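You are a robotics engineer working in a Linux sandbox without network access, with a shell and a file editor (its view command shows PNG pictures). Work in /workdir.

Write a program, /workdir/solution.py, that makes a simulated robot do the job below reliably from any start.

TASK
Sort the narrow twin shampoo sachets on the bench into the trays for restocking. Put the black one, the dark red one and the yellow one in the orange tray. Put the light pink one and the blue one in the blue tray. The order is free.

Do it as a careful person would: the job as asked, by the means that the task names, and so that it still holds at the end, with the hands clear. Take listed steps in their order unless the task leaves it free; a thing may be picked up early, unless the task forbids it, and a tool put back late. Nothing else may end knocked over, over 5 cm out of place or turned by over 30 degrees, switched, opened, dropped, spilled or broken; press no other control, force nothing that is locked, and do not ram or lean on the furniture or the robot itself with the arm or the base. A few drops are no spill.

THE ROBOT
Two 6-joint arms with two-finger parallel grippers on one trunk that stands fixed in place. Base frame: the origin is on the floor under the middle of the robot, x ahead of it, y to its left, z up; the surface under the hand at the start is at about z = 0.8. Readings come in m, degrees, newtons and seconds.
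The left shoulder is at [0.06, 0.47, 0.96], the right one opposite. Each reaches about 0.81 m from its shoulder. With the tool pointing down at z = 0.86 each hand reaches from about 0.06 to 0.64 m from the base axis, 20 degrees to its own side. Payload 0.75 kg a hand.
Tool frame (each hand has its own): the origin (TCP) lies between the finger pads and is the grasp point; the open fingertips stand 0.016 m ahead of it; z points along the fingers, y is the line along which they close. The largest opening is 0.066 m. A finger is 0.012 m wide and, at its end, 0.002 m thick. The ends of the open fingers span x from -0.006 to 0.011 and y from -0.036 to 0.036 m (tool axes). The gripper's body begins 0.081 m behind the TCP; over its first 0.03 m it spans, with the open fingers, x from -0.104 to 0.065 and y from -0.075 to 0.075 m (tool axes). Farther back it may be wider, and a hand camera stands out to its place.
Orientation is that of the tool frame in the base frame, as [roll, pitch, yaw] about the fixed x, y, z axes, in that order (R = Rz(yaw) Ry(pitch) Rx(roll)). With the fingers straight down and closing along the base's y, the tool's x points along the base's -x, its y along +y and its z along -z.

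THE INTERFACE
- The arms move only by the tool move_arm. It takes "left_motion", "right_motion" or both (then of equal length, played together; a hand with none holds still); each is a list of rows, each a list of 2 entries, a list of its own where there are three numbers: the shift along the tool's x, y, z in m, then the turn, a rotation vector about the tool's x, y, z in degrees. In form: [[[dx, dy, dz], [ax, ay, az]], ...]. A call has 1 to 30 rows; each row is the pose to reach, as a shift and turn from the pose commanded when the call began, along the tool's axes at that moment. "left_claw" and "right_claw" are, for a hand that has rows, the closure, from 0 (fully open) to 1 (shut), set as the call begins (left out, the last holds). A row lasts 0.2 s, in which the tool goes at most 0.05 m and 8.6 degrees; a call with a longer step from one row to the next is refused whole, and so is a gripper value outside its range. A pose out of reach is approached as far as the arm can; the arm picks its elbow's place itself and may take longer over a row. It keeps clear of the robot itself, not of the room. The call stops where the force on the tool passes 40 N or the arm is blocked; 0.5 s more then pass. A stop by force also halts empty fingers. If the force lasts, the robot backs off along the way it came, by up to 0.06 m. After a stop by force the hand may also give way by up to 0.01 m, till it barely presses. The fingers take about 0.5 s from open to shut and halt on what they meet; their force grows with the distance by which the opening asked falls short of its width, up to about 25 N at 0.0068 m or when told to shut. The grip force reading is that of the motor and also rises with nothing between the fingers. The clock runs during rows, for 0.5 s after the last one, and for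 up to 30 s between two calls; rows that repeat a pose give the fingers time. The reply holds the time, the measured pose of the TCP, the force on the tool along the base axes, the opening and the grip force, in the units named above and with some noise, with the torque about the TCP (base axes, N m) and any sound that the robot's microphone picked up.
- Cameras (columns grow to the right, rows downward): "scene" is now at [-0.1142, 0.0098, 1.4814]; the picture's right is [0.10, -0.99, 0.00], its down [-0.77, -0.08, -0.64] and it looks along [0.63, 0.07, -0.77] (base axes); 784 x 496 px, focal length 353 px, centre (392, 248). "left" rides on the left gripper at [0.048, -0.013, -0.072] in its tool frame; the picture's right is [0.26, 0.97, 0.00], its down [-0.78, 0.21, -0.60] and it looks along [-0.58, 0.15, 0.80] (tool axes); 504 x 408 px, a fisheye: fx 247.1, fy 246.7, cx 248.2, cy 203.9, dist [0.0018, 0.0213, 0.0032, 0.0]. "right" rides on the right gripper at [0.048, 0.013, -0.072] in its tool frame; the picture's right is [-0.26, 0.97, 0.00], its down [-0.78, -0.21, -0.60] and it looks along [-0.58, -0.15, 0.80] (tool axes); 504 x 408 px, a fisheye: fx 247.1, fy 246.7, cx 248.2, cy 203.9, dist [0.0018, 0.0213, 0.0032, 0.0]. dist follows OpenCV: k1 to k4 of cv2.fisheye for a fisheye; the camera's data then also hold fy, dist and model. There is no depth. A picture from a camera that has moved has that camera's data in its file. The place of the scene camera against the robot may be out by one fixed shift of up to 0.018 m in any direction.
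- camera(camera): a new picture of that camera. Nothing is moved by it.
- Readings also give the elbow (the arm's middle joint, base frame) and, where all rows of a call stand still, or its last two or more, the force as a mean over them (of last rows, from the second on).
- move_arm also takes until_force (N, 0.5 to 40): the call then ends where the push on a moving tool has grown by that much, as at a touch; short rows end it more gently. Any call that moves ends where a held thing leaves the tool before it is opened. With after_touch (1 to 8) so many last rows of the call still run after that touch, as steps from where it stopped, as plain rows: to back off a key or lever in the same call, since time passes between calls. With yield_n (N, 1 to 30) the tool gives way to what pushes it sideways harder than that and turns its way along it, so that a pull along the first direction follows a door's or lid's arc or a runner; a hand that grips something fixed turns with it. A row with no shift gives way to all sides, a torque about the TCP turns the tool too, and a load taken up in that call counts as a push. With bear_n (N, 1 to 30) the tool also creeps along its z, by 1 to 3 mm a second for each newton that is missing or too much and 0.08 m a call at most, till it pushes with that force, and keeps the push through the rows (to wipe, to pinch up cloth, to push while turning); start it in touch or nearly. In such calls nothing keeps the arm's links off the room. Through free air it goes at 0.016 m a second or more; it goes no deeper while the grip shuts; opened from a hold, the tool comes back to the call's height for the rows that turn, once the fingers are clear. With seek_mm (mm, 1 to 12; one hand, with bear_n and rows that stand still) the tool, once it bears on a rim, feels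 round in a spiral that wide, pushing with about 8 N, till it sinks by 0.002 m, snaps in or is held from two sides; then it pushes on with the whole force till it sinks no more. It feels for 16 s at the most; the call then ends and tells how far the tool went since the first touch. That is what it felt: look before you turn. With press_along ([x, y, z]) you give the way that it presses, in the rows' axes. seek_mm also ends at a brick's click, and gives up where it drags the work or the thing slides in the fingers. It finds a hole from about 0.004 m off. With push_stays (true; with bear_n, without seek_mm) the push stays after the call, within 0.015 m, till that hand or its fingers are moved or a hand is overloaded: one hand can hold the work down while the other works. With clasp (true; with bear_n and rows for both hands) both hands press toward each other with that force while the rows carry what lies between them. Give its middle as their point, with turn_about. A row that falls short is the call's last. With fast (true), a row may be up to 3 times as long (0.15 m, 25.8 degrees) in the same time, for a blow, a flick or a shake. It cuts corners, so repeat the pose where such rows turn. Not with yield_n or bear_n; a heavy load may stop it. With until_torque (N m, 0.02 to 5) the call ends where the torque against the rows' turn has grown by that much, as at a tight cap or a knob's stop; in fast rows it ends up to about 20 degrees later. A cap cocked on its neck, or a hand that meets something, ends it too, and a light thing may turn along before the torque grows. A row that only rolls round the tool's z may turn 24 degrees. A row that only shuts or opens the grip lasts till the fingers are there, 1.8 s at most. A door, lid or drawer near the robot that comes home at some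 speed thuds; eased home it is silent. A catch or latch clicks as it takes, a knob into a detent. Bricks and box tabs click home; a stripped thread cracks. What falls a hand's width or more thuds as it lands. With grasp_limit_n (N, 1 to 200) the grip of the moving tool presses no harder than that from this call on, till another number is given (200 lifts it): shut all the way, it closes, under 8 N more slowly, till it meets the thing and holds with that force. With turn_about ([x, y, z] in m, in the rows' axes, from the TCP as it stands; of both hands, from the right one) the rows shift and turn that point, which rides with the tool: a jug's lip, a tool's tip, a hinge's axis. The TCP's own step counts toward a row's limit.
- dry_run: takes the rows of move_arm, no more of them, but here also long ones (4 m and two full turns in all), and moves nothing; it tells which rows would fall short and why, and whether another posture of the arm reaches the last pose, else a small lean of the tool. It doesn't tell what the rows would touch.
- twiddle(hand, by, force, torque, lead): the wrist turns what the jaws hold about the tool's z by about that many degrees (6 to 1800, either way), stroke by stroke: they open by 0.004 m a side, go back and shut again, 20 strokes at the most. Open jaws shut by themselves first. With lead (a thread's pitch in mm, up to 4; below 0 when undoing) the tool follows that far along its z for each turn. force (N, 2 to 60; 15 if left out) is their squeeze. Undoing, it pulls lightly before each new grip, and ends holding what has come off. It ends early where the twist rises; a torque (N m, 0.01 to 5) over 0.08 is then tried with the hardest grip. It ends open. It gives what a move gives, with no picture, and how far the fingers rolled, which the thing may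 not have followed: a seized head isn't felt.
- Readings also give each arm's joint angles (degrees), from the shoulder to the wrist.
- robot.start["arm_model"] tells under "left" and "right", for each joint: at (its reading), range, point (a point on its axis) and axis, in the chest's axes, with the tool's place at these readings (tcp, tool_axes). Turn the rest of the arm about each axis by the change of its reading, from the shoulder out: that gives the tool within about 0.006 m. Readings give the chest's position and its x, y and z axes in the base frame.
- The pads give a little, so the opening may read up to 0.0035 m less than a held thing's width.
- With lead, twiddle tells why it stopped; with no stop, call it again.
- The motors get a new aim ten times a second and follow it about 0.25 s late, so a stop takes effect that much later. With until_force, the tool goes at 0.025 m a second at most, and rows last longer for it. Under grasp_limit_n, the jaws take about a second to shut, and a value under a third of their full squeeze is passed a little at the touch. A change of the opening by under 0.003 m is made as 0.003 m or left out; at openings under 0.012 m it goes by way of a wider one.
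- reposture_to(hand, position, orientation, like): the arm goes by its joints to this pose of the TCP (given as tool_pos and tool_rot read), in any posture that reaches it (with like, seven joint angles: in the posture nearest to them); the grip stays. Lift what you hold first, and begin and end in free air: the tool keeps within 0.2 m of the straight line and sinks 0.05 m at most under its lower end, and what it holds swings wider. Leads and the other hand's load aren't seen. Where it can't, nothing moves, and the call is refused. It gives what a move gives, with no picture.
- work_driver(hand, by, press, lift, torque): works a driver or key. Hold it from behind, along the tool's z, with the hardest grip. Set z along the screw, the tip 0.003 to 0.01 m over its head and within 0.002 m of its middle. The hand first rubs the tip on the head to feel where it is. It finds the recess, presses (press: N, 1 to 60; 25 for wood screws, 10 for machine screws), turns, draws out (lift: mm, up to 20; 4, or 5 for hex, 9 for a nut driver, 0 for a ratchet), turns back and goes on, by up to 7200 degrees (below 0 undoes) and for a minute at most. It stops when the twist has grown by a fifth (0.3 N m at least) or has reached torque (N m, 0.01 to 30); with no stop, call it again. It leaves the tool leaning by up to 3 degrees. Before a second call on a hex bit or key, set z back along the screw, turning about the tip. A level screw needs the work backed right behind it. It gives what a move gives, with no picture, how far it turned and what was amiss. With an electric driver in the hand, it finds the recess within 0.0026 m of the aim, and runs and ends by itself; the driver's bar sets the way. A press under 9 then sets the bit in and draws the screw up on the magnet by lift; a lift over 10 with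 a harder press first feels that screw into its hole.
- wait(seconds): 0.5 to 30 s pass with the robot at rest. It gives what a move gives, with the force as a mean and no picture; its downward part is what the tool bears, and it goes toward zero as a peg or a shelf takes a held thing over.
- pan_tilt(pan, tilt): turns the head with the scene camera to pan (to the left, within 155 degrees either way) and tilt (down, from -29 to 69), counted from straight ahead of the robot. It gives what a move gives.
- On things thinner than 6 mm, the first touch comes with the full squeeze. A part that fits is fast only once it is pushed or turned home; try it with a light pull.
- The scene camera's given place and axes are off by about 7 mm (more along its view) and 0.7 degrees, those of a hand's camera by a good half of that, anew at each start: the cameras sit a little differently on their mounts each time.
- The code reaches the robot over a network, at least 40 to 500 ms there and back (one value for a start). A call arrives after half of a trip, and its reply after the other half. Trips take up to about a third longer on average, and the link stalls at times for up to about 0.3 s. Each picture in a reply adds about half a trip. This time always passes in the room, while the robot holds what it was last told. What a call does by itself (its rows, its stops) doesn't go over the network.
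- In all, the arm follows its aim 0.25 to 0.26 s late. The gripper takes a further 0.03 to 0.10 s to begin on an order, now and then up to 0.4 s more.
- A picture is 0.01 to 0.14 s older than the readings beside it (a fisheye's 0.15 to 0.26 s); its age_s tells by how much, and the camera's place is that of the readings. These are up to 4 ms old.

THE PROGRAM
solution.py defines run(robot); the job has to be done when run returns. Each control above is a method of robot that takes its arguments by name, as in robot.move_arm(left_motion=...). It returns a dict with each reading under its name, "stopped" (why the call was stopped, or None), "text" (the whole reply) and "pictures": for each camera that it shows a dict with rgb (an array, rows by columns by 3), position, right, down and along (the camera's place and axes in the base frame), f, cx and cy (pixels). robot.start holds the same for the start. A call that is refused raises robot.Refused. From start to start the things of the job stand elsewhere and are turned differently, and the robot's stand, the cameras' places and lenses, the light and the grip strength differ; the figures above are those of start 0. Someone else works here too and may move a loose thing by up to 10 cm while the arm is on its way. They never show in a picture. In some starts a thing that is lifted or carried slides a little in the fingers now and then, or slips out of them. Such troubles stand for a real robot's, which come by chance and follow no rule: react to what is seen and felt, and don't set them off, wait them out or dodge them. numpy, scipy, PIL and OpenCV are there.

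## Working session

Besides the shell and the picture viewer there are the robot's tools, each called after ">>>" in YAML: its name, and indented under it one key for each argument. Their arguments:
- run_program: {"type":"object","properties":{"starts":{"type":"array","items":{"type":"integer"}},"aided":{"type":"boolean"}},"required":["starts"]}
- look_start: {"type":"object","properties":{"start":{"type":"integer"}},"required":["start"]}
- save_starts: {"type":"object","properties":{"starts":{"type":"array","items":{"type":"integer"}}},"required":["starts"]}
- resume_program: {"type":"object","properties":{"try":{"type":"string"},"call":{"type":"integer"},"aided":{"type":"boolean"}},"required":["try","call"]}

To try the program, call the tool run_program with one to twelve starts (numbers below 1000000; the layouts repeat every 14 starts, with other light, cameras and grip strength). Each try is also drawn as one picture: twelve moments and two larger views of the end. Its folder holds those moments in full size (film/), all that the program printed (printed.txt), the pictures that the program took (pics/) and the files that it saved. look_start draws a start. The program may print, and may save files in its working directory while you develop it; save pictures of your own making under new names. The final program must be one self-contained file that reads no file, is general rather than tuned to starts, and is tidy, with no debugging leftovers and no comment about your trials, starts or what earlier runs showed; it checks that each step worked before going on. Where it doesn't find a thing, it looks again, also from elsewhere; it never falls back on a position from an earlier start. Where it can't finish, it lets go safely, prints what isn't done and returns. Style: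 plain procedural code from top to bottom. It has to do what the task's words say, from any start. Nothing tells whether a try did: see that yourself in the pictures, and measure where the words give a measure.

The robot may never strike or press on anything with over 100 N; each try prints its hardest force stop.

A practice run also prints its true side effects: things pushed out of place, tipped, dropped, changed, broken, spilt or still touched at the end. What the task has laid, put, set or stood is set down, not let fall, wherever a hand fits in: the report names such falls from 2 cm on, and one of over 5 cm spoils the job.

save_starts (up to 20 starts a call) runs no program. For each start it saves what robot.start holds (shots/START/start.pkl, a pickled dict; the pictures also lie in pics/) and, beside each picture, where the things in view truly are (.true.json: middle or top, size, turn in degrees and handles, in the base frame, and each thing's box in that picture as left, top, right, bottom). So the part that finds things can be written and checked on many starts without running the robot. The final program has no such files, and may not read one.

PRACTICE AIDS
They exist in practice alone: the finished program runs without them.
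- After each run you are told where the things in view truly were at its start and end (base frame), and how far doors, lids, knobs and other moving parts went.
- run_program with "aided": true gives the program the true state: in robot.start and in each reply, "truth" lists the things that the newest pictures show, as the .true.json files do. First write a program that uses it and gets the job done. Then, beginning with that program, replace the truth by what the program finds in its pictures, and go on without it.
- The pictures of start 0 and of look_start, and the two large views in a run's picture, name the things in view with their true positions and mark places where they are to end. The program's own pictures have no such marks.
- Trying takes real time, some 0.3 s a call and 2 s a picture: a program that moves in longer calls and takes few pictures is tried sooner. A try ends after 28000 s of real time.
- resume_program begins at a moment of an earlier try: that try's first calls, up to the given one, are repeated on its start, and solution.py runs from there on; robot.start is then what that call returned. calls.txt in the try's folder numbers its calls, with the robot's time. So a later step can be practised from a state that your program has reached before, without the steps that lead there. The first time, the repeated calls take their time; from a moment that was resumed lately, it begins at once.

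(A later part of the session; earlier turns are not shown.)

View /workdir/my/a.png

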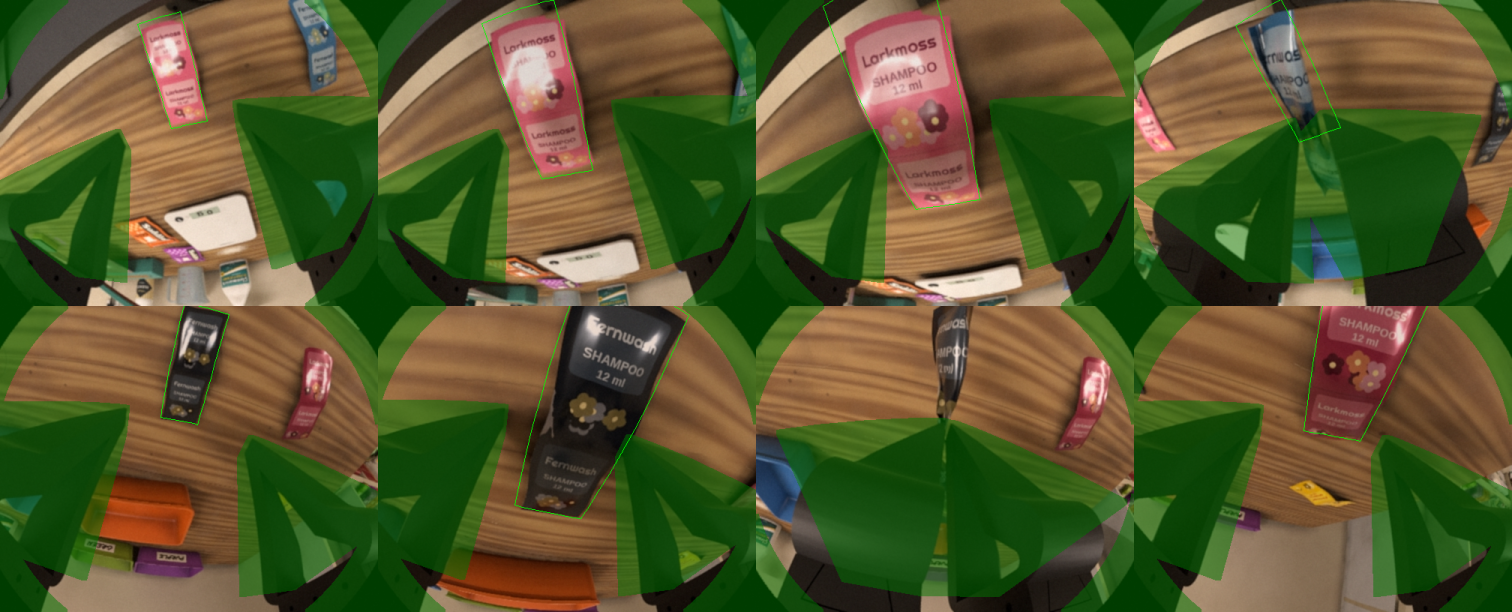

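```bash
cd /workdir; ls; ls dev; wc dev/main.py; cat dev/main.py
```

```text
dev
my
pics
runs
shots
solution.py
start0
calib.py
e1.py
e2.py
e3.py
lib0.py
lib1.py
main.py
mont.py
t1.py
t2.py
t3.py
t4.py
t5.py
t6.py
t7.py
t8.py
vis0.py
wrap.py
  740  4461 35711 dev/main.py
"""Sorts the twin shampoo sachets on the bench into the orange and the blue tray.

The scene camera finds the sachets and the trays roughly. A hand then aims with its own camera,
pinches a sachet across its middle, lowers it into its tray and looks whether it lies there.
Lengths are in metres, angles in degrees. A "spot" is (x, y, direction of the long side).
"""

from itertools import product

import cv2
import numpy as np
from scipy.optimize import least_squares
from scipy.spatial.transform import Rotation

GOALS = {"yellow": "orange tray", "dark red": "orange tray", "black": "orange tray",
         "blue": "blue tray", "light pink": "blue tray"}
TRAYS = ("orange tray", "blue tray")
HANDS = ("left", "right")

# The things: half lengths and half widths, and heights.
BENCH_Z = 0.80
SACHET = np.array([0.0675, 0.0235])
SACHET_Z = BENCH_Z + 0.008
TRAY_RIM = np.array([0.1025, 0.0725])
TRAY_FLOOR = np.array([0.089, 0.059])
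TRAY_CORNER = 0.013
RIM_Z = BENCH_Z + 0.06
FLOOR_Z = BENCH_Z + 0.003

# The robot.
UPPER_ARM, FOREARM, WRIST_TO_TCP = 0.306, 0.300, 0.200
REACH = 0.592
FINGERTIP = 0.016
FULL_OPENING = 0.066
RELEASE_OPENING = 0.060
GRIP_FORCE = 8
TOUCH_FORCE = 5
CARRY_Z = BENCH_Z + 0.15


# ---------------------------------------------------------------- geometry

def wrap(angle, period=360):
    return (angle + period / 2) % period - period / 2


def turn(angle):
    """The plane rotation whose first column points along the angle."""
    c, s = np.cos(np.radians(angle)), np.sin(np.radians(angle))
    return np.array([[c, -s], [s, c]])


def bearing(vector):
    return np.degrees(np.arctan2(vector[1], vector[0]))


def leaning(lean):
    """The rotation that swings fingers that point down toward the level vector lean, by its length."""
    return Rotation.from_rotvec([lean[1], -lean[0], 0], degrees=True).as_matrix()


def tool_axes(yaw, lean=(0, 0)):
    """Tool axes with x along yaw and the fingers down, then leant."""
    upright = np.diag([0.0, 0.0, -1.0])
    upright[:2, :2] = turn(yaw) * [1, -1]
    return leaning(lean) @ upright


def yaw_and_lean(axes):
    lean = turn(bearing(axes[:, 2]))[:, 0] * np.degrees(np.arccos(np.clip(-axes[2, 2], -1, 1)))
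    return bearing(leaning(lean).T @ axes[:, 0]), lean


def gap(spot, other):
    return np.linalg.norm(spot[:2] - other[:2])


def box_distance(points, spot, half, corner=0.0):
    """Signed distance of plane points from a rectangle with rounded corners."""
    over = np.abs((points - spot[:2]) @ turn(spot[2])) - (half - corner)
    return np.linalg.norm(np.maximum(over, 0), axis=-1) + np.minimum(over.max(-1), 0) - corner


def rim_points(tray):
    along = np.linspace(-1, 1, 25)
    sides = [np.column_stack([along, np.full(25, side)]) for side in (-1, 1)]
    loop = np.vstack(sides + [side[:, ::-1] for side in sides]) * (TRAY_RIM - 0.002)
    return np.column_stack([loop @ turn(tray[2]).T + tray[:2], np.full(len(loop), RIM_Z)])


def hand_clearance(position, axes, opening, points):
    """The least distance of the points from the hand, taken as tapered blocks along the tool's z."""
    jaw = opening / 2
    blocks = [  # z, least x, most x and half width in y: at the back, then at the front
        ((-0.040, -0.027, 0.031, jaw + 0.027), (0.016, -0.006, 0.010, jaw + 0.003)),
        ((-0.075, -0.029, 0.032, jaw + 0.029), (-0.040, -0.029, 0.032, jaw + 0.028)),
        ((-0.200, -0.035, 0.035, 0.076), (-0.075, -0.035, 0.035, 0.076)),
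        ((-0.095, 0.030, 0.066, 0.026), (-0.068, 0.030, 0.062, 0.026)),
        ((-0.140, -0.118, -0.030, 0.023), (-0.097, -0.108, -0.030, 0.023))]
    x, y, z = ((points - position) @ axes).T
    least = np.inf
    for back, front in blocks:
        low, high, half = (np.interp(z, [back[0], front[0]], [back[i], front[i]]) for i in (1, 2, 3))
        over = np.array([np.maximum(low - x, x - high), np.abs(y) - half, np.maximum(back[0] - z, z - front[0])])
        least = min(least, (np.linalg.norm(np.maximum(over, 0), axis=0) + np.minimum(over.max(0), 0)).min())
    return least


# ---------------------------------------------------------------- the arms

def shoulder(state, hand):
    start = state["robot"].start
    return np.add(start["chest position"], start["arm_model"][hand]["point"][1])


def wrist_offset(state, hand, position, axes):
    return position - WRIST_TO_TCP * axes[:, 2] - shoulder(state, hand)


def wrist_roll(state, hand, position, axes):
    """The angle of the last joint in this pose, or None where the arm doesn't get there with ease."""
    wrist = wrist_offset(state, hand, position, axes)
    span = np.linalg.norm(wrist)
    if not 0.2 < span < REACH + 0.001:
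        return None
    rise = np.arcsin(wrist[2] / span) - np.arccos((FOREARM ** 2 + span ** 2 - UPPER_ARM ** 2) / (2 * FOREARM * span))
    forearm = np.append(turn(bearing(wrist))[:, 0] * np.cos(rise), np.sin(rise))
    if not -0.45 < forearm @ axes[:, 2] < 0.93:
        return None
    neutral = np.cross(np.cross(forearm, axes[:, 2]), axes[:, 2])
    roll = bearing(neutral @ axes)
    return roll if abs(roll) < 160 else None


def least_lean(state, hand, position):
    """The smallest outward lean of the fingers with which the arm reaches the position."""
    way = position - shoulder(state, hand)
    length = np.linalg.norm(way)
    spare = np.arccos(np.clip((length ** 2 + WRIST_TO_TCP ** 2 - REACH ** 2) / (2 * WRIST_TO_TCP * length), -1, 1))
    return turn(bearing(way))[:, 0] * max(0.0, np.degrees(np.arccos(-way[2] / length) - spare))


def within_reach(state, hand, position, axes):
    """The position, drawn toward the shoulder as far as the arm's length demands."""
    wrist = wrist_offset(state, hand, position, axes)
    excess = np.hypot(*wrist[:2]) - np.sqrt(REACH ** 2 - wrist[2] ** 2)
    return position - max(0.0, excess) * np.append(turn(bearing(wrist))[:, 0], 0)


def read_pose(state, hand):
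    reading = state["reading"]
    return (np.array(reading[hand + "_tool_pos"]),
            Rotation.from_euler("xyz", reading[hand + "_tool_rot"], degrees=True).as_matrix())


def true_tilt(state, hand, position):
    """The rotation from the hand as it is read to the hand as its camera has found it to hang."""
    return leaning(turn(bearing(position - shoulder(state, hand))) @ state["tilt"][hand])


def pose(state, hand):
    position, axes = read_pose(state, hand)
    return position, true_tilt(state, hand, position) @ axes


def opening(state, hand):
    return state["reading"][hand + "_opening"]


def move(state, hand, position, axes, **options):
    """Moves the hand along a line, turning it the way that its wrist allows. Tells why it stopped, if it did."""
    begin, begin_axes = pose(state, hand)
    position = np.asarray(position, float)
    (yaw0, lean0), (yaw1, lean1) = yaw_and_lean(begin_axes), yaw_and_lean(axes)
    arm0 = bearing(wrist_offset(state, hand, begin, begin_axes))
    arm1 = bearing(wrist_offset(state, hand, position, axes))
    spin = wrap(yaw1 - arm1 - 180) - wrap(yaw0 - arm0 - 180) + wrap(arm1 - arm0)
    count = int(max(np.linalg.norm(position - begin) / 0.03, np.hypot(spin, np.linalg.norm(lean1 - lean0)) / 7)) + 1
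    way = []
    for part in np.arange(1, count + 1) / count:
        point = begin + part * (position - begin)
        point_axes = true_tilt(state, hand, point).T @ tool_axes(yaw0 + part * spin, lean0 + part * (lean1 - lean0))
        way.append((within_reach(state, hand, point, point_axes), point_axes))
    way.append(way[-1])
    origin, origin_axes = read_pose(state, hand)
    while way:
        piece, way = way[:30], way[30:]
        rows = [[((point - origin) @ origin_axes).tolist(),
                 Rotation.from_matrix(origin_axes.T @ point_axes).as_rotvec(degrees=True).tolist()]
                for point, point_axes in piece]
        state["reading"] = state["robot"].move_arm(**{hand + "_motion": rows}, **options)
        if state["reading"]["stopped"]:
            return state["reading"]["stopped"]
        origin, origin_axes = piece[-1]
    return None


def arrive(state, hand, position, axes):
    """Moves the hand, and once more where the joints' friction has left it well short."""
    for _ in range(2):
        move(state, hand, position, axes)
        if np.linalg.norm(pose(state, hand)[0] - within_reach(state, hand, position, axes)) < 0.008:
            return


def line_up(state, hand, point, axes):
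    """Brings the hand over the point, most exactly along the line on which the fingers close."""
    for _ in range(5):
        position, now = pose(state, hand)
        along, across = (point - position[:2]) @ axes[:2, :2]
        if abs(along) < 0.006 and abs(across) < 0.002 and abs(now[:, 1] @ axes[:, 2]) < 0.02:
            return
        move(state, hand, [*point, position[2]], axes)


def feel_down(state, hand, position, axes, near_z):
    """Lowers the hand toward the position till it touches. Friction can feign a touch: above near_z it goes on."""
    for _ in range(4):
        move(state, hand, position, axes, until_force=TOUCH_FORCE)
        if pose(state, hand)[0][2] < near_z:
            return True
    return False


def lift(state, hand, height):
    position, axes = pose(state, hand)
    if position[2] < height - 0.01:
        arrive(state, hand, np.array([*position[:2], height]), axes)


def set_opening(state, hand, width):
    rows = [[[0, 0, 0], [0, 0, 0]]] * 3
    state["reading"] = state["robot"].move_arm(
        **{hand + "_motion": rows, hand + "_claw": 1 - width / FULL_OPENING}, grasp_limit_n=GRIP_FORCE)


def holds(state, hand):
    return 0.0006 < opening(state, hand) < 0.02


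def park(state, hand):
    """Takes the hand up and to its own side, out of the other arm's way and the scene camera's view."""
    place = shoulder(state, hand) + [0.16, 0, 0.17]
    if np.linalg.norm(pose(state, hand)[0] - place) > 0.05:
        lift(state, hand, CARRY_Z - 0.02)
        move(state, hand, place, tool_axes(180))


# ---------------------------------------------------------------- pictures

def project(picture, points):
    x, y, z = np.moveaxis((points - picture["position"]) @ picture["axes"], -1, 0)
    if picture.get("model") == "fisheye":
        radius = np.hypot(x, y) + 1e-9
        angle = np.arctan2(radius, z)
        scale = angle * np.polyval([*picture["dist"][::-1], 1], angle ** 2) / radius
    else:
        scale = 1 / np.maximum(z, 1e-6)
    return np.stack([picture["cx"] + picture["f"] * scale * x,
                     picture["cy"] + picture.get("fy", picture["f"]) * scale * y], -1)


def take_picture(state, camera):
    """A new picture, with each pixel's redness, yellowness and lightness counted from those of the bench's wood."""
    picture = dict(state["robot"].camera(camera=camera)["pictures"][camera])
    picture["position"] = np.array(picture["position"], float)
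    picture["axes"] = np.column_stack([picture["right"], picture["down"], picture["along"]])
    red, green, blue = np.moveaxis(np.log(cv2.GaussianBlur(np.float32(picture["rgb"]), (0, 0), 0.7) + 8), -1, 0)
    tones = np.dstack([red - green, green - blue, (red + green + blue) / 3])
    sample = tones[::3, ::3].reshape(-1, 3)
    sample = sample[sample[:, 2] > 3.9]
    wood = state["wood"].get(camera, np.array([0.28, 0.44, 4.65]))
    for radius in (0.14, 0.10, 0.08, 0.06):
        alike = sample[np.abs(sample[:, :2] - wood[:2]).max(1) < radius]
        if len(alike) > 600:
            wood = np.median(alike, axis=0)
    state["wood"][camera] = wood
    picture["tones"] = np.float32(tones - wood)
    picture["open"] = np.ones(tones.shape[:2], np.uint8)
    return picture


def measure_mount(state, hand, picture):
    """Finds from the open fingertips in the picture how far the camera sits off its given place on the hand."""
    position, axes = read_pose(state, hand)
    jaw = opening(state, hand) / 2
    _, patches = cv2.connectedComponents(np.uint8(picture["tones"][..., 2] < -0.62), connectivity=4)
    tips, seen = [], []
    for side in (-1, 1):
        tip = np.array([0.008, side * (jaw + 0.001), 0.017])
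        local = np.array([tip, tip + [0.001, -side * 0.0007, 0.001], [0.002, side * (jaw + 0.004), 0]])
        expected, beyond, pad = project(picture, position + local @ axes.T)
        column, row = np.round(pad).astype(int)
        around = patches[row - 8:row + 9, column - 8:column + 9]
        if not around.any():
            return
        pixels = np.argwhere(patches == np.bincount(around[around > 0]).argmax())[:, ::-1]
        pixels = pixels[np.linalg.norm(pixels - expected, axis=1) < 50]
        if not len(pixels):
            return
        outward = pixels @ (beyond - expected) / np.linalg.norm(beyond - expected)
        tips.append(tip)
        seen.append(pixels[outward > outward.max() - 1.5].mean(0))
    fit = least_squares(lambda shift: (project(picture, position + (tips + shift) @ axes.T) - seen).ravel(),
                        np.zeros(3), x_scale=0.001)
    if np.abs(fit.fun).max() < 2 and np.abs(fit.x).max() < 0.014:
        state["mount"][hand].append(fit.x)


def hand_picture(state, hand):
    """A picture from the hand, with the camera's place corrected and the fingers masked."""
    picture = take_picture(state, hand)
    if opening(state, hand) > FULL_OPENING - 0.002:
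        measure_mount(state, hand, picture)
    position, read_axes = read_pose(state, hand)
    axes = pose(state, hand)[1]
    mount = np.median(state["mount"][hand], axis=0) if state["mount"][hand] else 0
    picture["position"] = position + axes @ ((picture["position"] - position) @ read_axes - mount)
    picture["axes"] = axes @ read_axes.T @ picture["axes"]
    jaw = opening(state, hand) / 2
    for side in (-1, 1):
        outline = np.array([[x, side * (jaw + thick), z]
                            for z, low, high, width in zip(np.linspace(0.017, -0.05, 12), np.linspace(-0.006, -0.031, 12),
                                                           np.linspace(0.009, 0.033, 12), np.linspace(0.003, 0.031, 12))
                            for x in (low, high) for thick in (0, width)])
        pixels = np.int32(project(picture, position + outline @ axes.T))
        cv2.fillConvexPoly(picture["open"], cv2.convexHull(pixels), 0)
    rows, columns = np.indices(picture["open"].shape)
    picture["open"][np.hypot(columns - picture["cx"], rows - picture["cy"]) > picture["f"] * 1.05] = 0
    picture["open"] = cv2.erode(picture["open"], np.ones((7, 7), np.uint8))
    return picture


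def colour_masks(tones, blur):
    """Sorts pixels by colour. Pink and dark red are told apart by their surroundings, blur pixels wide."""
    red, yellow, light = np.moveaxis(tones, -1, 0)
    reddish = (red - yellow > 0.33) & (red > -0.12) & (yellow < -0.2) & (yellow > -0.62 - 0.3 * red)
    pinkish = cv2.GaussianBlur(np.float32(reddish * (light - red + 0.3)), (0, 0), blur) > 0
< truncated lines 366-468 >
... < 0) < 0.15 or share(ground, round_it) < 0.4:
        return None
    border = border_on_wood(view, grown(view, grown(view, body, 0.003), -0.003))
    border = border[np.abs(box_distance(border, spot, SACHET)) < 0.012]
    fit = least_squares(lambda q: np.concatenate([box_distance(border, q[:3], q[3:]), 2 * (q[3:] - SACHET),
                                                  0.3 * (q[:2] - spot[:2])]),
                        np.append(spot, SACHET), loss="soft_l1", f_scale=0.002, x_scale=[0.001, 0.001, 1, 0.001, 0.001])
    return fit.x[:3]


def bench_top(view):
    """The part of a view that the bench's top takes up."""
    _, patches, sizes, _ = cv2.connectedComponentsWithStats(np.uint8(grown(view, view["wood"], -0.02)))
    top = np.zeros(patches.shape, np.uint8)
    if len(sizes) > 1:
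        largest = np.uint8(patches == 1 + sizes[1:, cv2.CC_STAT_AREA].argmax())
        cv2.fillConvexPoly(top, cv2.convexHull(cv2.findNonZero(largest)), 1)
    return grown(view, top, 0.02)


def behind_tray(view, tray, margin):
    """The part of a view at the sachets' height that the tray covers."""
    scale = (view["eye"][2] - RIM_Z) / (view["eye"][2] - SACHET_Z)
    return tray_distance(view, view["eye"][:2] + scale * (view["points"] - view["eye"][:2]), tray) < margin


def survey(state, pan):
    """Parks the arms and looks over the bench: the trays, and the sachets that aren't in their own tray."""
    for hand in HANDS:
        park(state, hand)
    state["reading"] = state["robot"].pan_tilt(pan=pan, tilt=48)
    picture = take_picture(state, "scene")
    middle, half = (0.5, 0.0), (0.38, 0.75)
    view = top_view(picture, middle, half, 0.003, RIM_Z)
    trays = {name: find_tray(view, name) for name in TRAYS}
    trays = {name: tray for name, tray in trays.items() if tray is not None}
    view = top_view(picture, middle, half, 0.0025, SACHET_Z)
    top = bench_top(view)
    covered = {name: behind_tray(view, tray, 0.006) for name, tray in trays.items()}
    sachets = {colour: find_sachet(view, colour, top & ~covered.get(goal, np.False_)) for colour, goal in GOALS.items()}
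    return {"trays": trays, "view": view,
            "sachets": {colour: spot for colour, spot in sachets.items() if spot is not None}}


def sight_sachet(state, hand, colour, expected):
    """The sachet's spot as the hand's camera sees it now, or None."""
    view = top_view(hand_picture(state, hand), expected, 0.2, 0.001, SACHET_Z)
    return find_sachet(view, colour, view["seen"], expected)


def sight_tray(state, hand, name, expected):
    view = top_view(hand_picture(state, hand), expected, 0.26, 0.002, RIM_Z)
    return find_tray(view, name, expected), view


# ---------------------------------------------------------------- planning

def tip_depth(axes, width):
    """How far below the TCP the lowest corner of the fingertips lies."""
    return -FINGERTIP * axes[2, 2] + 0.007 * abs(axes[2, 0]) + (width / 2 + 0.002) * abs(axes[2, 1])


def plan_grasp(state, hand, spot, trays):
    """The easiest way for the hand to straddle the sachet, as (cost, position, axes), or None."""
    rims = np.vstack([rim_points(tray) for tray in trays] + [np.zeros((1, 3))])
    now = yaw_and_lean(pose(state, hand)[1])[0]
    plans = []
    for flip, pitch, slide in product((0, 180), (0, -10, 10, -20, 20, -30, 30), (0, -0.015, 0.015)):
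        yaw = spot[2] + flip
        along = turn(yaw)[:, 0]
        axes = tool_axes(yaw, pitch * along)
        position = np.append(spot[:2] + slide * along, BENCH_Z + tip_depth(axes, FULL_OPENING))
        roll = wrist_roll(state, hand, position + [0, 0, 0.03], axes)
        if roll is None:
            continue
        room = min(hand_clearance(position + [0, 0, rise], axes, FULL_OPENING, rims) for rise in (0, 0.03))
        span = np.linalg.norm(wrist_offset(state, hand, position, axes))
        if room > 0:
            cost = (abs(pitch) + 1000 * abs(slide) + 0.02 * abs(roll) + 0.04 * abs(wrap(yaw - now))
                    + 2000 * max(0, 0.015 - room) + 500 * max(0, span - 0.57))
            plans.append((cost, position, axes))
    return min(plans, key=lambda plan: plan[0], default=None)


def plan_release(state, hand, tray, pile):
    """Where the hand best lets go in the tray, over a pile of so many sachets, as (cost, position, axes), or None."""
    rim = rim_points(tray)
    now = yaw_and_lean(pose(state, hand)[1])[0]
    floor = FLOOR_Z + 0.005 + 0.005 * pile
    best = None
    for along, across, skew in product((0, -0.008, 0.008, -0.016, 0.016), (0, -0.008, 0.008, -0.016, 0.016), (0, -10, 10)):
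        point = tray[:2] + turn(tray[2]) @ [along, across]
        slack = (TRAY_FLOOR - np.abs([along, across]) - np.abs(turn(skew)) @ SACHET).min()
        lean = least_lean(state, hand, np.append(point, floor + 0.03))
        if np.linalg.norm(lean) > 38:
            continue
        for flip, rise in product((0, 180), (0, 0.006, 0.012, 0.02)):
            yaw = tray[2] + skew + flip
            axes = tool_axes(yaw, lean)
            position = np.append(point, floor + rise + tip_depth(axes, RELEASE_OPENING))
            cost = (600 * (position[2] - floor - FINGERTIP) + 100 * np.hypot(along, across) + 0.1 * abs(skew)
                    + 0.1 * np.linalg.norm(lean) + 0.02 * abs(wrap(yaw - now)) + 1500 * max(0, 0.01 - slack))
            if best is not None and cost > best[0]:
                continue
            if wrist_roll(state, hand, within_reach(state, hand, position, axes), axes) is None:
                continue
            room = min(hand_clearance(position + [0, 0, up], axes, RELEASE_OPENING, rim) for up in (0, 0.025))
            cost += 1500 * max(0, 0.01 - room)
            if room > -0.003 and (best is None or cost < best[0]):
                best = (cost, position, axes)
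    return best


def plan_handover(state, giver, taker, scene):
    """A free spot on the bench at which one hand can lay a sachet down for the other, or None."""
    view = scene["view"]
    free = cv2.distanceTransform(np.uint8(grown(view, view["wood"], 0.003)), cv2.DIST_L2, 3) * view["step"]
    options = []
    for x, y in product(np.arange(0.3, 0.45, 0.03), np.arange(-0.15, 0.16, 0.03)):
        room = free.flat[np.linalg.norm(view["points"] - [x, y], axis=-1).argmin()]
        spans = [np.hypot(*([x, y] - shoulder(state, hand)[:2])) for hand in (giver, taker)]
        if room > 0.08 and spans[0] < 0.62 and spans[1] < 0.56:
            options.append((min(room, 0.11) - 0.3 * max(spans[0] - 0.05, spans[1]), x, y))
    if not options:
        return None
    _, x, y = max(options)
    return np.array([x, y, bearing([x, y] - shoulder(state, giver)[:2])])


def plan_job(state, colour, scene):
    """Which hand takes the sachet, and the spot where it hands it over if it doesn't reach the tray; or None."""
    trays = scene["trays"]
    if GOALS[colour] not in trays:
        return None
    grasps = {hand: plan_grasp(state, hand, scene["sachets"][colour] + state["bias"][hand],
                               [tray + state["bias"][hand] for tray in trays.values()]) for hand in HANDS}
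    releases = {hand: plan_release(state, hand, trays[GOALS[colour]] + state["bias"][hand], 0) for hand in HANDS}
    options = []
    for giver, taker in product(HANDS, HANDS):
        if grasps[giver] is None or releases[taker] is None:
            continue
        cost = grasps[giver][0] + releases[taker][0]
        if giver == taker:
            options.append((cost, giver, None))
        elif (spot := plan_handover(state, giver, taker, scene)) is not None:
            options.append((cost + 50, giver, spot))
    return min(options, key=lambda option: option[0], default=None)


# ---------------------------------------------------------------- the steps of the job

def aim_at_sachet(state, hand, colour, spot, trays, distance):
    """Hovers that far from the sachet and looks, till it is seen where it was expected. Gives its spot, or None."""
    for _ in range(4):
        plan = plan_grasp(state, hand, spot, trays)
        if plan is None:
            return None
        _, position, axes = plan
        if gap(pose(state, hand)[0], position) > 0.05 or pose(state, hand)[1][:, 0] @ axes[:, 0] < 0.9:
            lift(state, hand, CARRY_Z - 0.03)
            arrive(state, hand, position - 0.11 * axes[:, 2] + 0.015 * axes[:, 0], axes)
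        arrive(state, hand, position - distance * axes[:, 2] + 0.015 * axes[:, 0], axes)
        expected, spot = spot, sight_sachet(state, hand, colour, spot)
        if spot is None or (gap(spot, expected) < 0.02 and abs(wrap(spot[2] - expected[2], 180)) < 10):
            return spot
    return None


def pick(state, hand, colour, scene):
    """Pinches the sachet and lifts it. Gives the spot where it lay, or None where the hand hasn't got it."""
    rough = scene["sachets"][colour]
    trays = [tray + state["bias"][hand] for tray in scene["trays"].values()]
    high = aim_at_sachet(state, hand, colour, rough + state["bias"][hand], trays, 0.12)
    if high is None:
        return None
    high_z = pose(state, hand)[0][2]
    low = aim_at_sachet(state, hand, colour, high, trays, 0.04)
    if low is None:
        return None

    # A hand that hangs askew sees the sachet drift as it comes down.
    position = pose(state, hand)[0]
    drift = (low[:2] - high[:2]) / max(high_z - position[2], 0.04)
    if np.linalg.norm(drift) < 0.16:
        state["tilt"][hand] += np.degrees(drift) @ turn(bearing(position - shoulder(state, hand)))
        low[:2] += drift * (position[2] - SACHET_Z)
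    if gap(low, rough) < 0.055:
        state["bias"][hand][:2] = low[:2] - rough[:2]
        trays = [tray + state["bias"][hand] for tray in scene["trays"].values()]

    spot = low
    for _ in range(3):
        spot = aim_at_sachet(state, hand, colour, spot, trays, 0.03)
        plan = None if spot is None else plan_grasp(state, hand, spot, trays)
        if plan is None:
            return None
        _, position, axes = plan
        line_up(state, hand, position[:2], axes)
        touched = feel_down(state, hand, position - [0, 0, 0.015], axes, position[2] + 0.012)
        spot = sight_sachet(state, hand, colour, spot)
        if spot is None:
            return None
        along, across = (spot[:2] - pose(state, hand)[0][:2]) @ turn(spot[2])
        print(f"  {colour}: at the touch z {pose(state, hand)[0][2]:.4f}, off {along:.4f} {across:.4f}, tilt {state['tilt'][hand].round(1)}")
        if touched and abs(along) < 0.03 and abs(across) < 0.008:
            set_opening(state, hand, 0)
            print("  grip", opening(state, hand), state["reading"][hand + "_finger_force"])
            if holds(state, hand):
                lift(state, hand, CARRY_Z)
                return spot if holds(state, hand) else None
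            set_opening(state, hand, FULL_OPENING)
        lift(state, hand, position[2] + 0.045)
    return None


def lay_on_bench(state, hand, spot):
    """Sets the held sachet down at a free spot and lets go."""
    position = np.append(spot[:2], BENCH_Z + 0.03)
    options = [tool_axes(spot[2] + flip, least_lean(state, hand, position + [0, 0, 0.03])) for flip in (0, 180)]
    axes = min(options, key=lambda option: abs(wrist_roll(state, hand, position, option) or 180))
    position[2] = BENCH_Z + 0.005 + tip_depth(axes, FULL_OPENING)
    lift(state, hand, CARRY_Z)
    arrive(state, hand, np.append(position[:2], CARRY_Z), axes)
    arrive(state, hand, position + [0, 0, 0.03], axes)
    feel_down(state, hand, position, axes, position[2] + 0.006)
    set_opening(state, hand, FULL_OPENING)


def hover_by_tray(state, hand, position, axes):
    """Takes the hand to where its camera sees the tray well, short of the place where it lets go."""
    look = position - 0.13 * axes[:, 2] + 0.05 * axes[:, 0]
    look[2] = max(look[2], CARRY_Z)
    arrive(state, hand, look, axes)


def place(state, hand, name, tray, pile):
    """Carries the held sachet into the tray and lets go there. Gives the tray's spot, or None where it didn't."""
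    for _ in range(4):
        plan = plan_release(state, hand, tray, pile)
        if plan is None:
            return None
        hover_by_tray(state, hand, *plan[1:])
        if not holds(state, hand):
            return None
        expected, tray = tray, sight_tray(state, hand, name, tray)[0]
        if tray is None:
            return None
        print("  tray", tray.round(4))
        if gap(tray, expected) < 0.015 and abs(wrap(tray[2] - expected[2], 180)) < 10:
            break
    plan = plan_release(state, hand, tray, pile)
    if plan is None:
        return None
    _, position, axes = plan
    above = np.append(position[:2], RIM_Z + 0.06)
    above_axes = tool_axes(yaw_and_lean(axes)[0], least_lean(state, hand, above))
    arrive(state, hand, above, above_axes)
    line_up(state, hand, position[:2], above_axes)
    move(state, hand, position + [0, 0, 0.035], axes)
    feel_down(state, hand, position, axes, position[2] + 0.005)
    print("  release", plan[0].round(1), position.round(4), (pose(state, hand)[0] - position).round(4), yaw_and_lean(axes))
    hand_picture(state, hand)
    set_opening(state, hand, RELEASE_OPENING)
    hand_picture(state, hand)
    arrive(state, hand, above, above_axes)
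    set_opening(state, hand, FULL_OPENING)
    hover_by_tray(state, hand, position, axes)
    print("  tray after", sight_tray(state, hand, name, tray)[0])
    return tray


def run(robot):
    state = {"robot": robot, "reading": robot.start, "wood": {}, "mount": {hand: [] for hand in HANDS},
             "tilt": {hand: np.zeros(2) for hand in HANDS}, "bias": {hand: np.zeros(3) for hand in HANDS}}
    for hand in HANDS:
        hand_picture(state, hand)
    placed = []
    for _ in range(12):
        scene = survey(state, 0)
        print("survey", {k: v.round(3).tolist() for k, v in {**scene["trays"], **scene["sachets"]}.items()})
        jobs = {colour: plan_job(state, colour, scene) for colour in scene["sachets"]}
        jobs = {colour: job for colour, job in jobs.items() if job is not None}
        if not jobs:
            break
        colour = min(jobs, key=lambda name: jobs[name][0])
        _, hand, handover = jobs[colour]
        print(colour, jobs[colour], state["reading"]["time_s"])
        origin = pick(state, hand, colour, scene)
        if origin is not None and handover is not None:
            lay_on_bench(state, hand, handover + state["bias"][hand])
        elif origin is not None:
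            goal = GOALS[colour]
            pile = sum(GOALS[name] == goal for name in placed)
            if place(state, hand, goal, scene["trays"][goal] + state["bias"][hand], pile) is not None:
                placed.append(colour)
            elif holds(state, hand):
                lay_on_bench(state, hand, origin)
        if opening(state, hand) < FULL_OPENING - 0.002:
            set_opening(state, hand, FULL_OPENING)
    print("placed", placed)
```

```bash
cd /workdir; cat dev/wrap.py; cat dev/t8.py; cat dev/vis0.py; cat dev/calib.py; cat dev/mont.py
```

```text
_run = run
def run(robot):
    import pickle, time, traceback
    log = []
    class Proxy:
        start = robot.start
        Refused = robot.Refused
        def __getattr__(self, name):
            def call(**kw):
                r = getattr(robot, name)(**kw)
                log.append((name, kw, r))
                if r.get("stopped") and "as much as was asked" not in r["stopped"]: print("   STOP", len(log), r["stopped"])
                for k in r:
                    if "sound" in k or "hear" in k: print("   SOUND", len(log), k, r[k])
                return r
            return call
    T = time.time()
    try:
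        _run(Proxy())
    except Exception:
        print(traceback.format_exc())
    print("real", round(time.time() - T), "cpu", round(time.process_time()))
    pickle.dump((robot.start, log), open("log.pkl", "wb"))
import sys,time,pickle,numpy as np,cv2
import main as M
from vis0 import load,name_sachets
np.set_printoptions(precision=3,suppress=True,linewidth=200)
class Fake:
    def __init__(s,start): s.start=start; s.pics=start['pictures']
    def camera(s,camera): return {'pictures':s.pics}
def new_state(robot): return {"robot": robot, "reading": robot.start, "wood": {}, "mount": {h: [] for h in M.HANDS},"tilt": {h: np.zeros(2) for h in M.HANDS}, "bias": {h: np.zeros(3) for h in M.HANDS}}
if __name__=='__main__':
  for s in range(14):
    st,th=load(s); S=new_state(Fake(st)); out=[]
    t0=time.time()
    for t in th:
        if 'tray' in t['name']:
            tr=np.array([*t['centre'][:2],t['yaw']])
            for h in M.HANDS:
                p=M.plan_release(S,h,tr,0)
                if p:
                    y,l=M.yaw_and_lean(p[2]); uv=(p[1][:2]-tr[:2])@M.turn(tr[2])
                    print(s,t['name'][:4],h,'cost %.0f z %.3f'%(p[0],p[1][2]),'uv',uv*1000,'lean',(l@M.turn(y)).round(),'skew',round(M.wrap(y-tr[2],180)),'room %.0f'%(1000*M.hand_clearance(p[1],p[2],M.RELEASE_OPENING,M.rim_points(tr))),'roll',round(M.wrist_roll(S,h,M.within_reach(S,h,p[1],p[2]),p[2])))
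    #print(time.time()-t0)
  L=pickle.load(open('../runs/003_start0/log.pkl','rb')); P=[r for r in L if 'tag' in r]
  R=Fake(L[0]); S=new_state(R); ims=[]
  for i,col in [(1,'light pink'),(2,'light pink'),(3,'light pink'),(13,'blue'),(19,'black'),(25,'black'),(26,'black'),(29,'dark red')]:
    R.pics=P[i]['pictures']; S['reading']=P[i]['state']; h=list(R.pics)[0]; t0=time.time()
    sp=M.sight_sachet(S,h,col,np.append(M.pose(S,h)[0][:2],0)); print(i,sp,S['mount'][h][-1:],round(time.time()-t0,1))
    pic=M.hand_picture(S,h); im=pic['rgb'].copy(); im[pic['open']==0]//=2; im[pic['open']==0]+=np.uint8([0,60,0])
    if sp is not None:
        q=np.array([[1,1],[1,-1],[-1,-1],[-1,1],[1,1]])*M.SACHET; q=np.vstack([np.linspace(q[k],q[k+1],10) for k in range(4)])@M.turn(sp[2]).T+sp[:2]
        cv2.polylines(im,[np.int32(M.project(pic,np.column_stack([q,np.full(40,M.SACHET_Z)])))],True,(0,255,0),1)
    ims.append(cv2.resize(im,None,fx=0.75,fy=0.75,interpolation=cv2.INTER_AREA))
  cv2.imwrite('../my/a.png',np.vstack([np.hstack(ims[:4]),np.hstack(ims[4:])])[...,::-1])
import numpy as np, cv2, pickle, json
from scipy.spatial.transform import Rotation as Rot
np.set_printoptions(precision=4, suppress=True, linewidth=200)
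def axes(pic): return np.array([pic['right'],pic['down'],pic['along']],float)
def project(pic,P):
    c=(np.asarray(P,float)-pic['position'])@axes(pic).T
    if pic.get('model')=='fisheye':
        r=np.hypot(c[...,0],c[...,1])+1e-9; th=np.arctan2(r,c[...,2]); k=pic['dist']; t2=th*th
        s=th*(1+t2*(k[0]+t2*(k[1]+t2*(k[2]+t2*k[3]))))/r
    else:
        s=1/np.maximum(c[...,2],1e-6)
    return np.stack([pic['cx']+pic['f']*s*c[...,0],pic['cy']+pic.get('fy',pic['f'])*s*c[...,1]],-1)
def rays(pic,uv):
    uv=np.asarray(uv,float)
    x=(uv[...,0]-pic['cx'])/pic['f']; y=(uv[...,1]-pic['cy'])/pic.get('fy',pic['f'])
    if pic.get('model')=='fisheye':
        d=np.hypot(x,y)+1e-9; k=pic['dist']; th=d.copy()
        for _ in range(10):
            t2=th*th; th=d/(1+t2*(k[0]+t2*(k[1]+t2*(k[2]+t2*k[3]))))
        c=np.stack([x/d*np.sin(th),y/d*np.sin(th),np.cos(th)],-1)
    else:
        c=np.stack([x,y,np.ones_like(x)],-1); c/=np.linalg.norm(c,axis=-1,keepdims=True)
    return c@axes(pic)
def ortho(pic,x0,x1,y0,y1,z,res):
    xs=np.arange(x1,x0,-res); ys=np.arange(y1,y0,-res)
    P=np.stack([*np.meshgrid(xs,ys,indexing='ij'),np.full((len(xs),len(ys)),z)],-1)
    uv=project(pic,P).astype(np.float32)
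    return cv2.remap(pic['rgb'],uv[...,0],uv[...,1],cv2.INTER_LINEAR),P
def load(s):
    st=pickle.load(open(f'/workdir/shots/{s}/start.pkl','rb')); th={}
    for c in ['scene','left','right']:
        for t in json.load(open(f'/workdir/shots/{s}/pics/000_{c}.true.json'))['things']:
            if 'size' in t: th[(t['name'],tuple(t['centre']))]=t
    return st,list(th.values())
def name_sachets(th):
    ss=[t for t in th if t['name'].startswith('shampoo')]; out={}
    rest=[]
    for t in ss:
        if t['size'][0]<0.045: out['black']=t
        elif t['size'][1]>0.135: out['red']=t
        else: rest.append(t)
    rest.sort(key=lambda t:-t['centre'][1])
    return out,rest
def classify(rgb):
    log=np.log(cv2.GaussianBlur(rgb.astype(np.float32),(0,0),0.7)+8)
    f=np.stack([log[...,0]-log[...,1],log[...,1]-log[...,2],log.mean(-1)],-1)
    some=f[::3,::3].reshape(-1,3); some=some[some[:,2]>4.0]
    wood=np.array([0.28,0.44,4.65])
    for radius in (0.14,0.10,0.08,0.06):
        near=some[np.abs(some[:,:2]-wood[:2]).max(1)<radius]
        if len(near)>100: wood=np.median(near,0)
    a,b,l=np.moveaxis(f-wood,-1,0)
    c={}
    c['yellow']=(b>0.33)&(a<0.17)&(a>-0.33)&(l>-0.7)
    c['orange tray']=(a>0.24)&(b>-0.08)
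    reddish=(a-b>0.33)&(b<-0.2)&(a>-0.12)&(b>-0.62-0.3*a)
    c['pink']=reddish&(l>0.38-0.5*a)
    c['red']=reddish&~c['pink']&(a>0.05)
    c['blue tray']=(a<-0.48)&(b<-0.31+0.52*a)
    c['blue']=(a<-0.35)&(b<-0.28)&~c['blue tray']&(l>-0.9)
    grey=(a+b<-0.33)&(a>-0.42)&(a<0)&(b<-0.15)&~reddish
    c['black']=((grey&(l<-0.3))|((l<-0.85)&(a<0.05)))&~c['blue']&~c['blue tray']
    c['pale']=grey&~c['black']&~c['blue']
    c['wood']=(np.abs(a)<0.17)&(np.abs(b)<0.25)&(a+b>-0.27)&(l>-0.85)&(np.abs(a-b*0.6)<0.16)
    return c,wood
COL={'wood':(150,120,80),'yellow':(255,255,0),'orange tray':(255,110,0),'pink':(255,150,200),'red':(170,0,40),'blue tray':(0,0,255),'blue':(0,220,255),'black':(0,0,0),'pale':(255,255,255)}
def paint(c):
    im=np.zeros(c['wood'].shape+(3,),np.uint8); im[:]=(0,160,0)
    for k,v in COL.items(): im[c[k]]=v
    return im
from vis0 import *
from scipy.optimize import least_squares
ANG=np.radians(np.arange(0,360,5)); DIRS=np.column_stack([np.cos(ANG),np.sin(ANG)])
def hit(C,d,z): return C[:2]+d[:,:2]*((z-C[2])/np.minimum(d[:,2],-0.05))[:,None]
def rot2(y): c,s=np.cos(np.radians(y)),np.sin(np.radians(y)); return np.array([[c,-s],[s,c]])
def supp(a,b,r): return (a-r)*abs(DIRS[:,0])+(b-r)*abs(DIRS[:,1])+r
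def tray_dist(C,d,x,y,yaw,dims):
    Q=rot2(yaw); p=(hit(C,d,0.86)-[x,y])@Q; c=(C[:2]-[x,y])@Q
    k=(C[2]-0.86)/(C[2]-0.80); k2=(C[2]-0.86)/(C[2]-0.856)
    h=np.maximum(supp(*dims[:3]),(1-k)*(DIRS@c)+k*supp(dims[3],dims[4],dims[2]))
    h=np.maximum(h,(1-k2)*(DIRS@c)+k2*supp(*dims[:3]))
    return (p@DIRS.T-h).max(1)
def edge(mask,block,minarea=150):
    m=cv2.morphologyEx(mask.astype(np.uint8),cv2.MORPH_OPEN,np.ones((3,3)))
    cs=[c[:,0] for c in cv2.findContours(m,cv2.RETR_EXTERNAL,cv2.CHAIN_APPROX_NONE)[0] if cv2.contourArea(c)>minarea]
    if not cs: return np.zeros((0,2))
    p=np.vstack(cs); return p[~block[p[:,1],p[:,0]]].astype(float)
def blocked(c):
    dark=cv2.morphologyEx(c['black'].astype(np.uint8),cv2.MORPH_OPEN,np.ones((7,7)))
    b=cv2.dilate(dark,np.ones((9,9)))>0; b[:3]=b[-3:]=True; b[:,:3]=b[:,-3:]=True
    return b
def observe(pic,things):
    c,w=classify(pic['rgb']); b=blocked(c); obs=[]
    C=np.array(pic['position'])
    for t in things:
        if 'tray' in t['name'] and t['name'][:4] in('oran','soft'):
            m=c['orange tray'] if t['name'][0]=='o' else (c['blue tray']|c['blue'])
            d=rays(pic,edge(m,b)[::2])
            if len(d)<10: continue
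            d=d[np.abs(tray_dist(C,d,*t['centre'][:2],t['yaw'],DIMS))<0.05]
            if len(d)>20: obs.append(('t',d,t))
        elif t['name'].startswith('shampoo') and 'size' in t and t['size'][0]>0.045:
            m=c['yellow']|c['pink']|c['red']|c['blue']|c['pale']
            m=cv2.morphologyEx(m.astype(np.uint8),cv2.MORPH_CLOSE,np.ones((5,5)))
            d=rays(pic,edge(m,b)[::2])
            d=d[np.abs(sach_dist(C,d,t))<0.03]
            if len(d)>20: obs.append(('s',d,t))
    return obs
def sach_dist(C,d,t):
    Q=rot2(t['yaw']); z=np.full(len(d),0.807)
    for _ in range(3):
        p=np.abs((hit(C,d,z)-t['centre'][:2])@Q); z=0.802+0.012*np.clip(1-p[:,1]/0.065,0,1)
    return (p-np.array(t['size'][:2])/2).max(1)
DIMS=[0.1025,0.0725,0.012,0.09,0.06]
def resid(x,pic,tcp,obs,dims):
    Rr=Rot.from_rotvec(x[3:6],degrees=True); C=tcp+Rr.apply(np.array(pic['position'])-tcp)+x[:3]/1000
    out=[]
    for k,d,t in obs:
        d=Rr.apply(d); rng=np.linalg.norm(C-t['centre'])
        out.append((tray_dist(C,d,*t['centre'][:2],t['yaw'],dims) if k=='t' else sach_dist(C,d,t))/rng*250)
    return np.concatenate(out)
def fit(pic,tcp,things,dims=DIMS):
    obs=observe(pic,things); x=np.zeros(6)
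    if len(obs)<2: return None,obs,None
    for fs in (10,3,1):
        r=least_squares(lambda x:np.r_[resid(x,pic,tcp,obs,dims),x[:3]/20,x[3:]/10],x,loss='cauchy',f_scale=fs); x=r.x
    return x,obs,np.median(np.abs(r.fun))
if __name__=='__main__':
    data=[]
    for s in range(12):
        st,th=load(s)
        for h in('left','right'):
            pic=st['pictures'][h]; tcp=np.array(st[h+'_tool_pos']); x,obs,e=fit(pic,tcp,th)
            if x is None: continue
            print(s,h,x.round(1),len(obs),round(e,2),end=' | ' if h=='left' else '\n'); data.append((x,pic,tcp,obs))
    dims=np.array(DIMS)
    for it in range(4):
        r=least_squares(lambda q:np.concatenate([resid(x,p,t,o,q/1000) for x,p,t,o in data]),dims*1000,loss='cauchy',f_scale=1); dims=r.x/1000
        data=[(least_squares(lambda x:resid(x,p,t,o,dims),x,loss='cauchy',f_scale=1).x,p,t,o) for x,p,t,o in data]
        print(dims,np.median(np.abs(r.fun)))
import sys
from PIL import Image, ImageDraw
def mont(files,out,cols=3,scale=1.0):
    ims=[Image.open(f).convert('RGB') for f in files]
    w=int(max(i.width for i in ims)*scale); h=int(max(i.height for i in ims)*scale)
    m=Image.new('RGB',(w*cols,h*((len(ims)+cols-1)//cols)))
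    for k,(f,i) in enumerate(zip(files,ims)):
        i=i.resize((int(i.width*scale),int(i.height*scale)),Image.LANCZOS); ImageDraw.Draw(i).text((4,4),'/'.join(f.split('/')[-3::2]),fill=(255,255,0))
        m.paste(i,((k%cols)*w,(k//cols)*h))
    m.save(out)
if __name__=='__main__':
    mont(sys.argv[4:],sys.argv[1],int(sys.argv[2]),float(sys.argv[3]))
```

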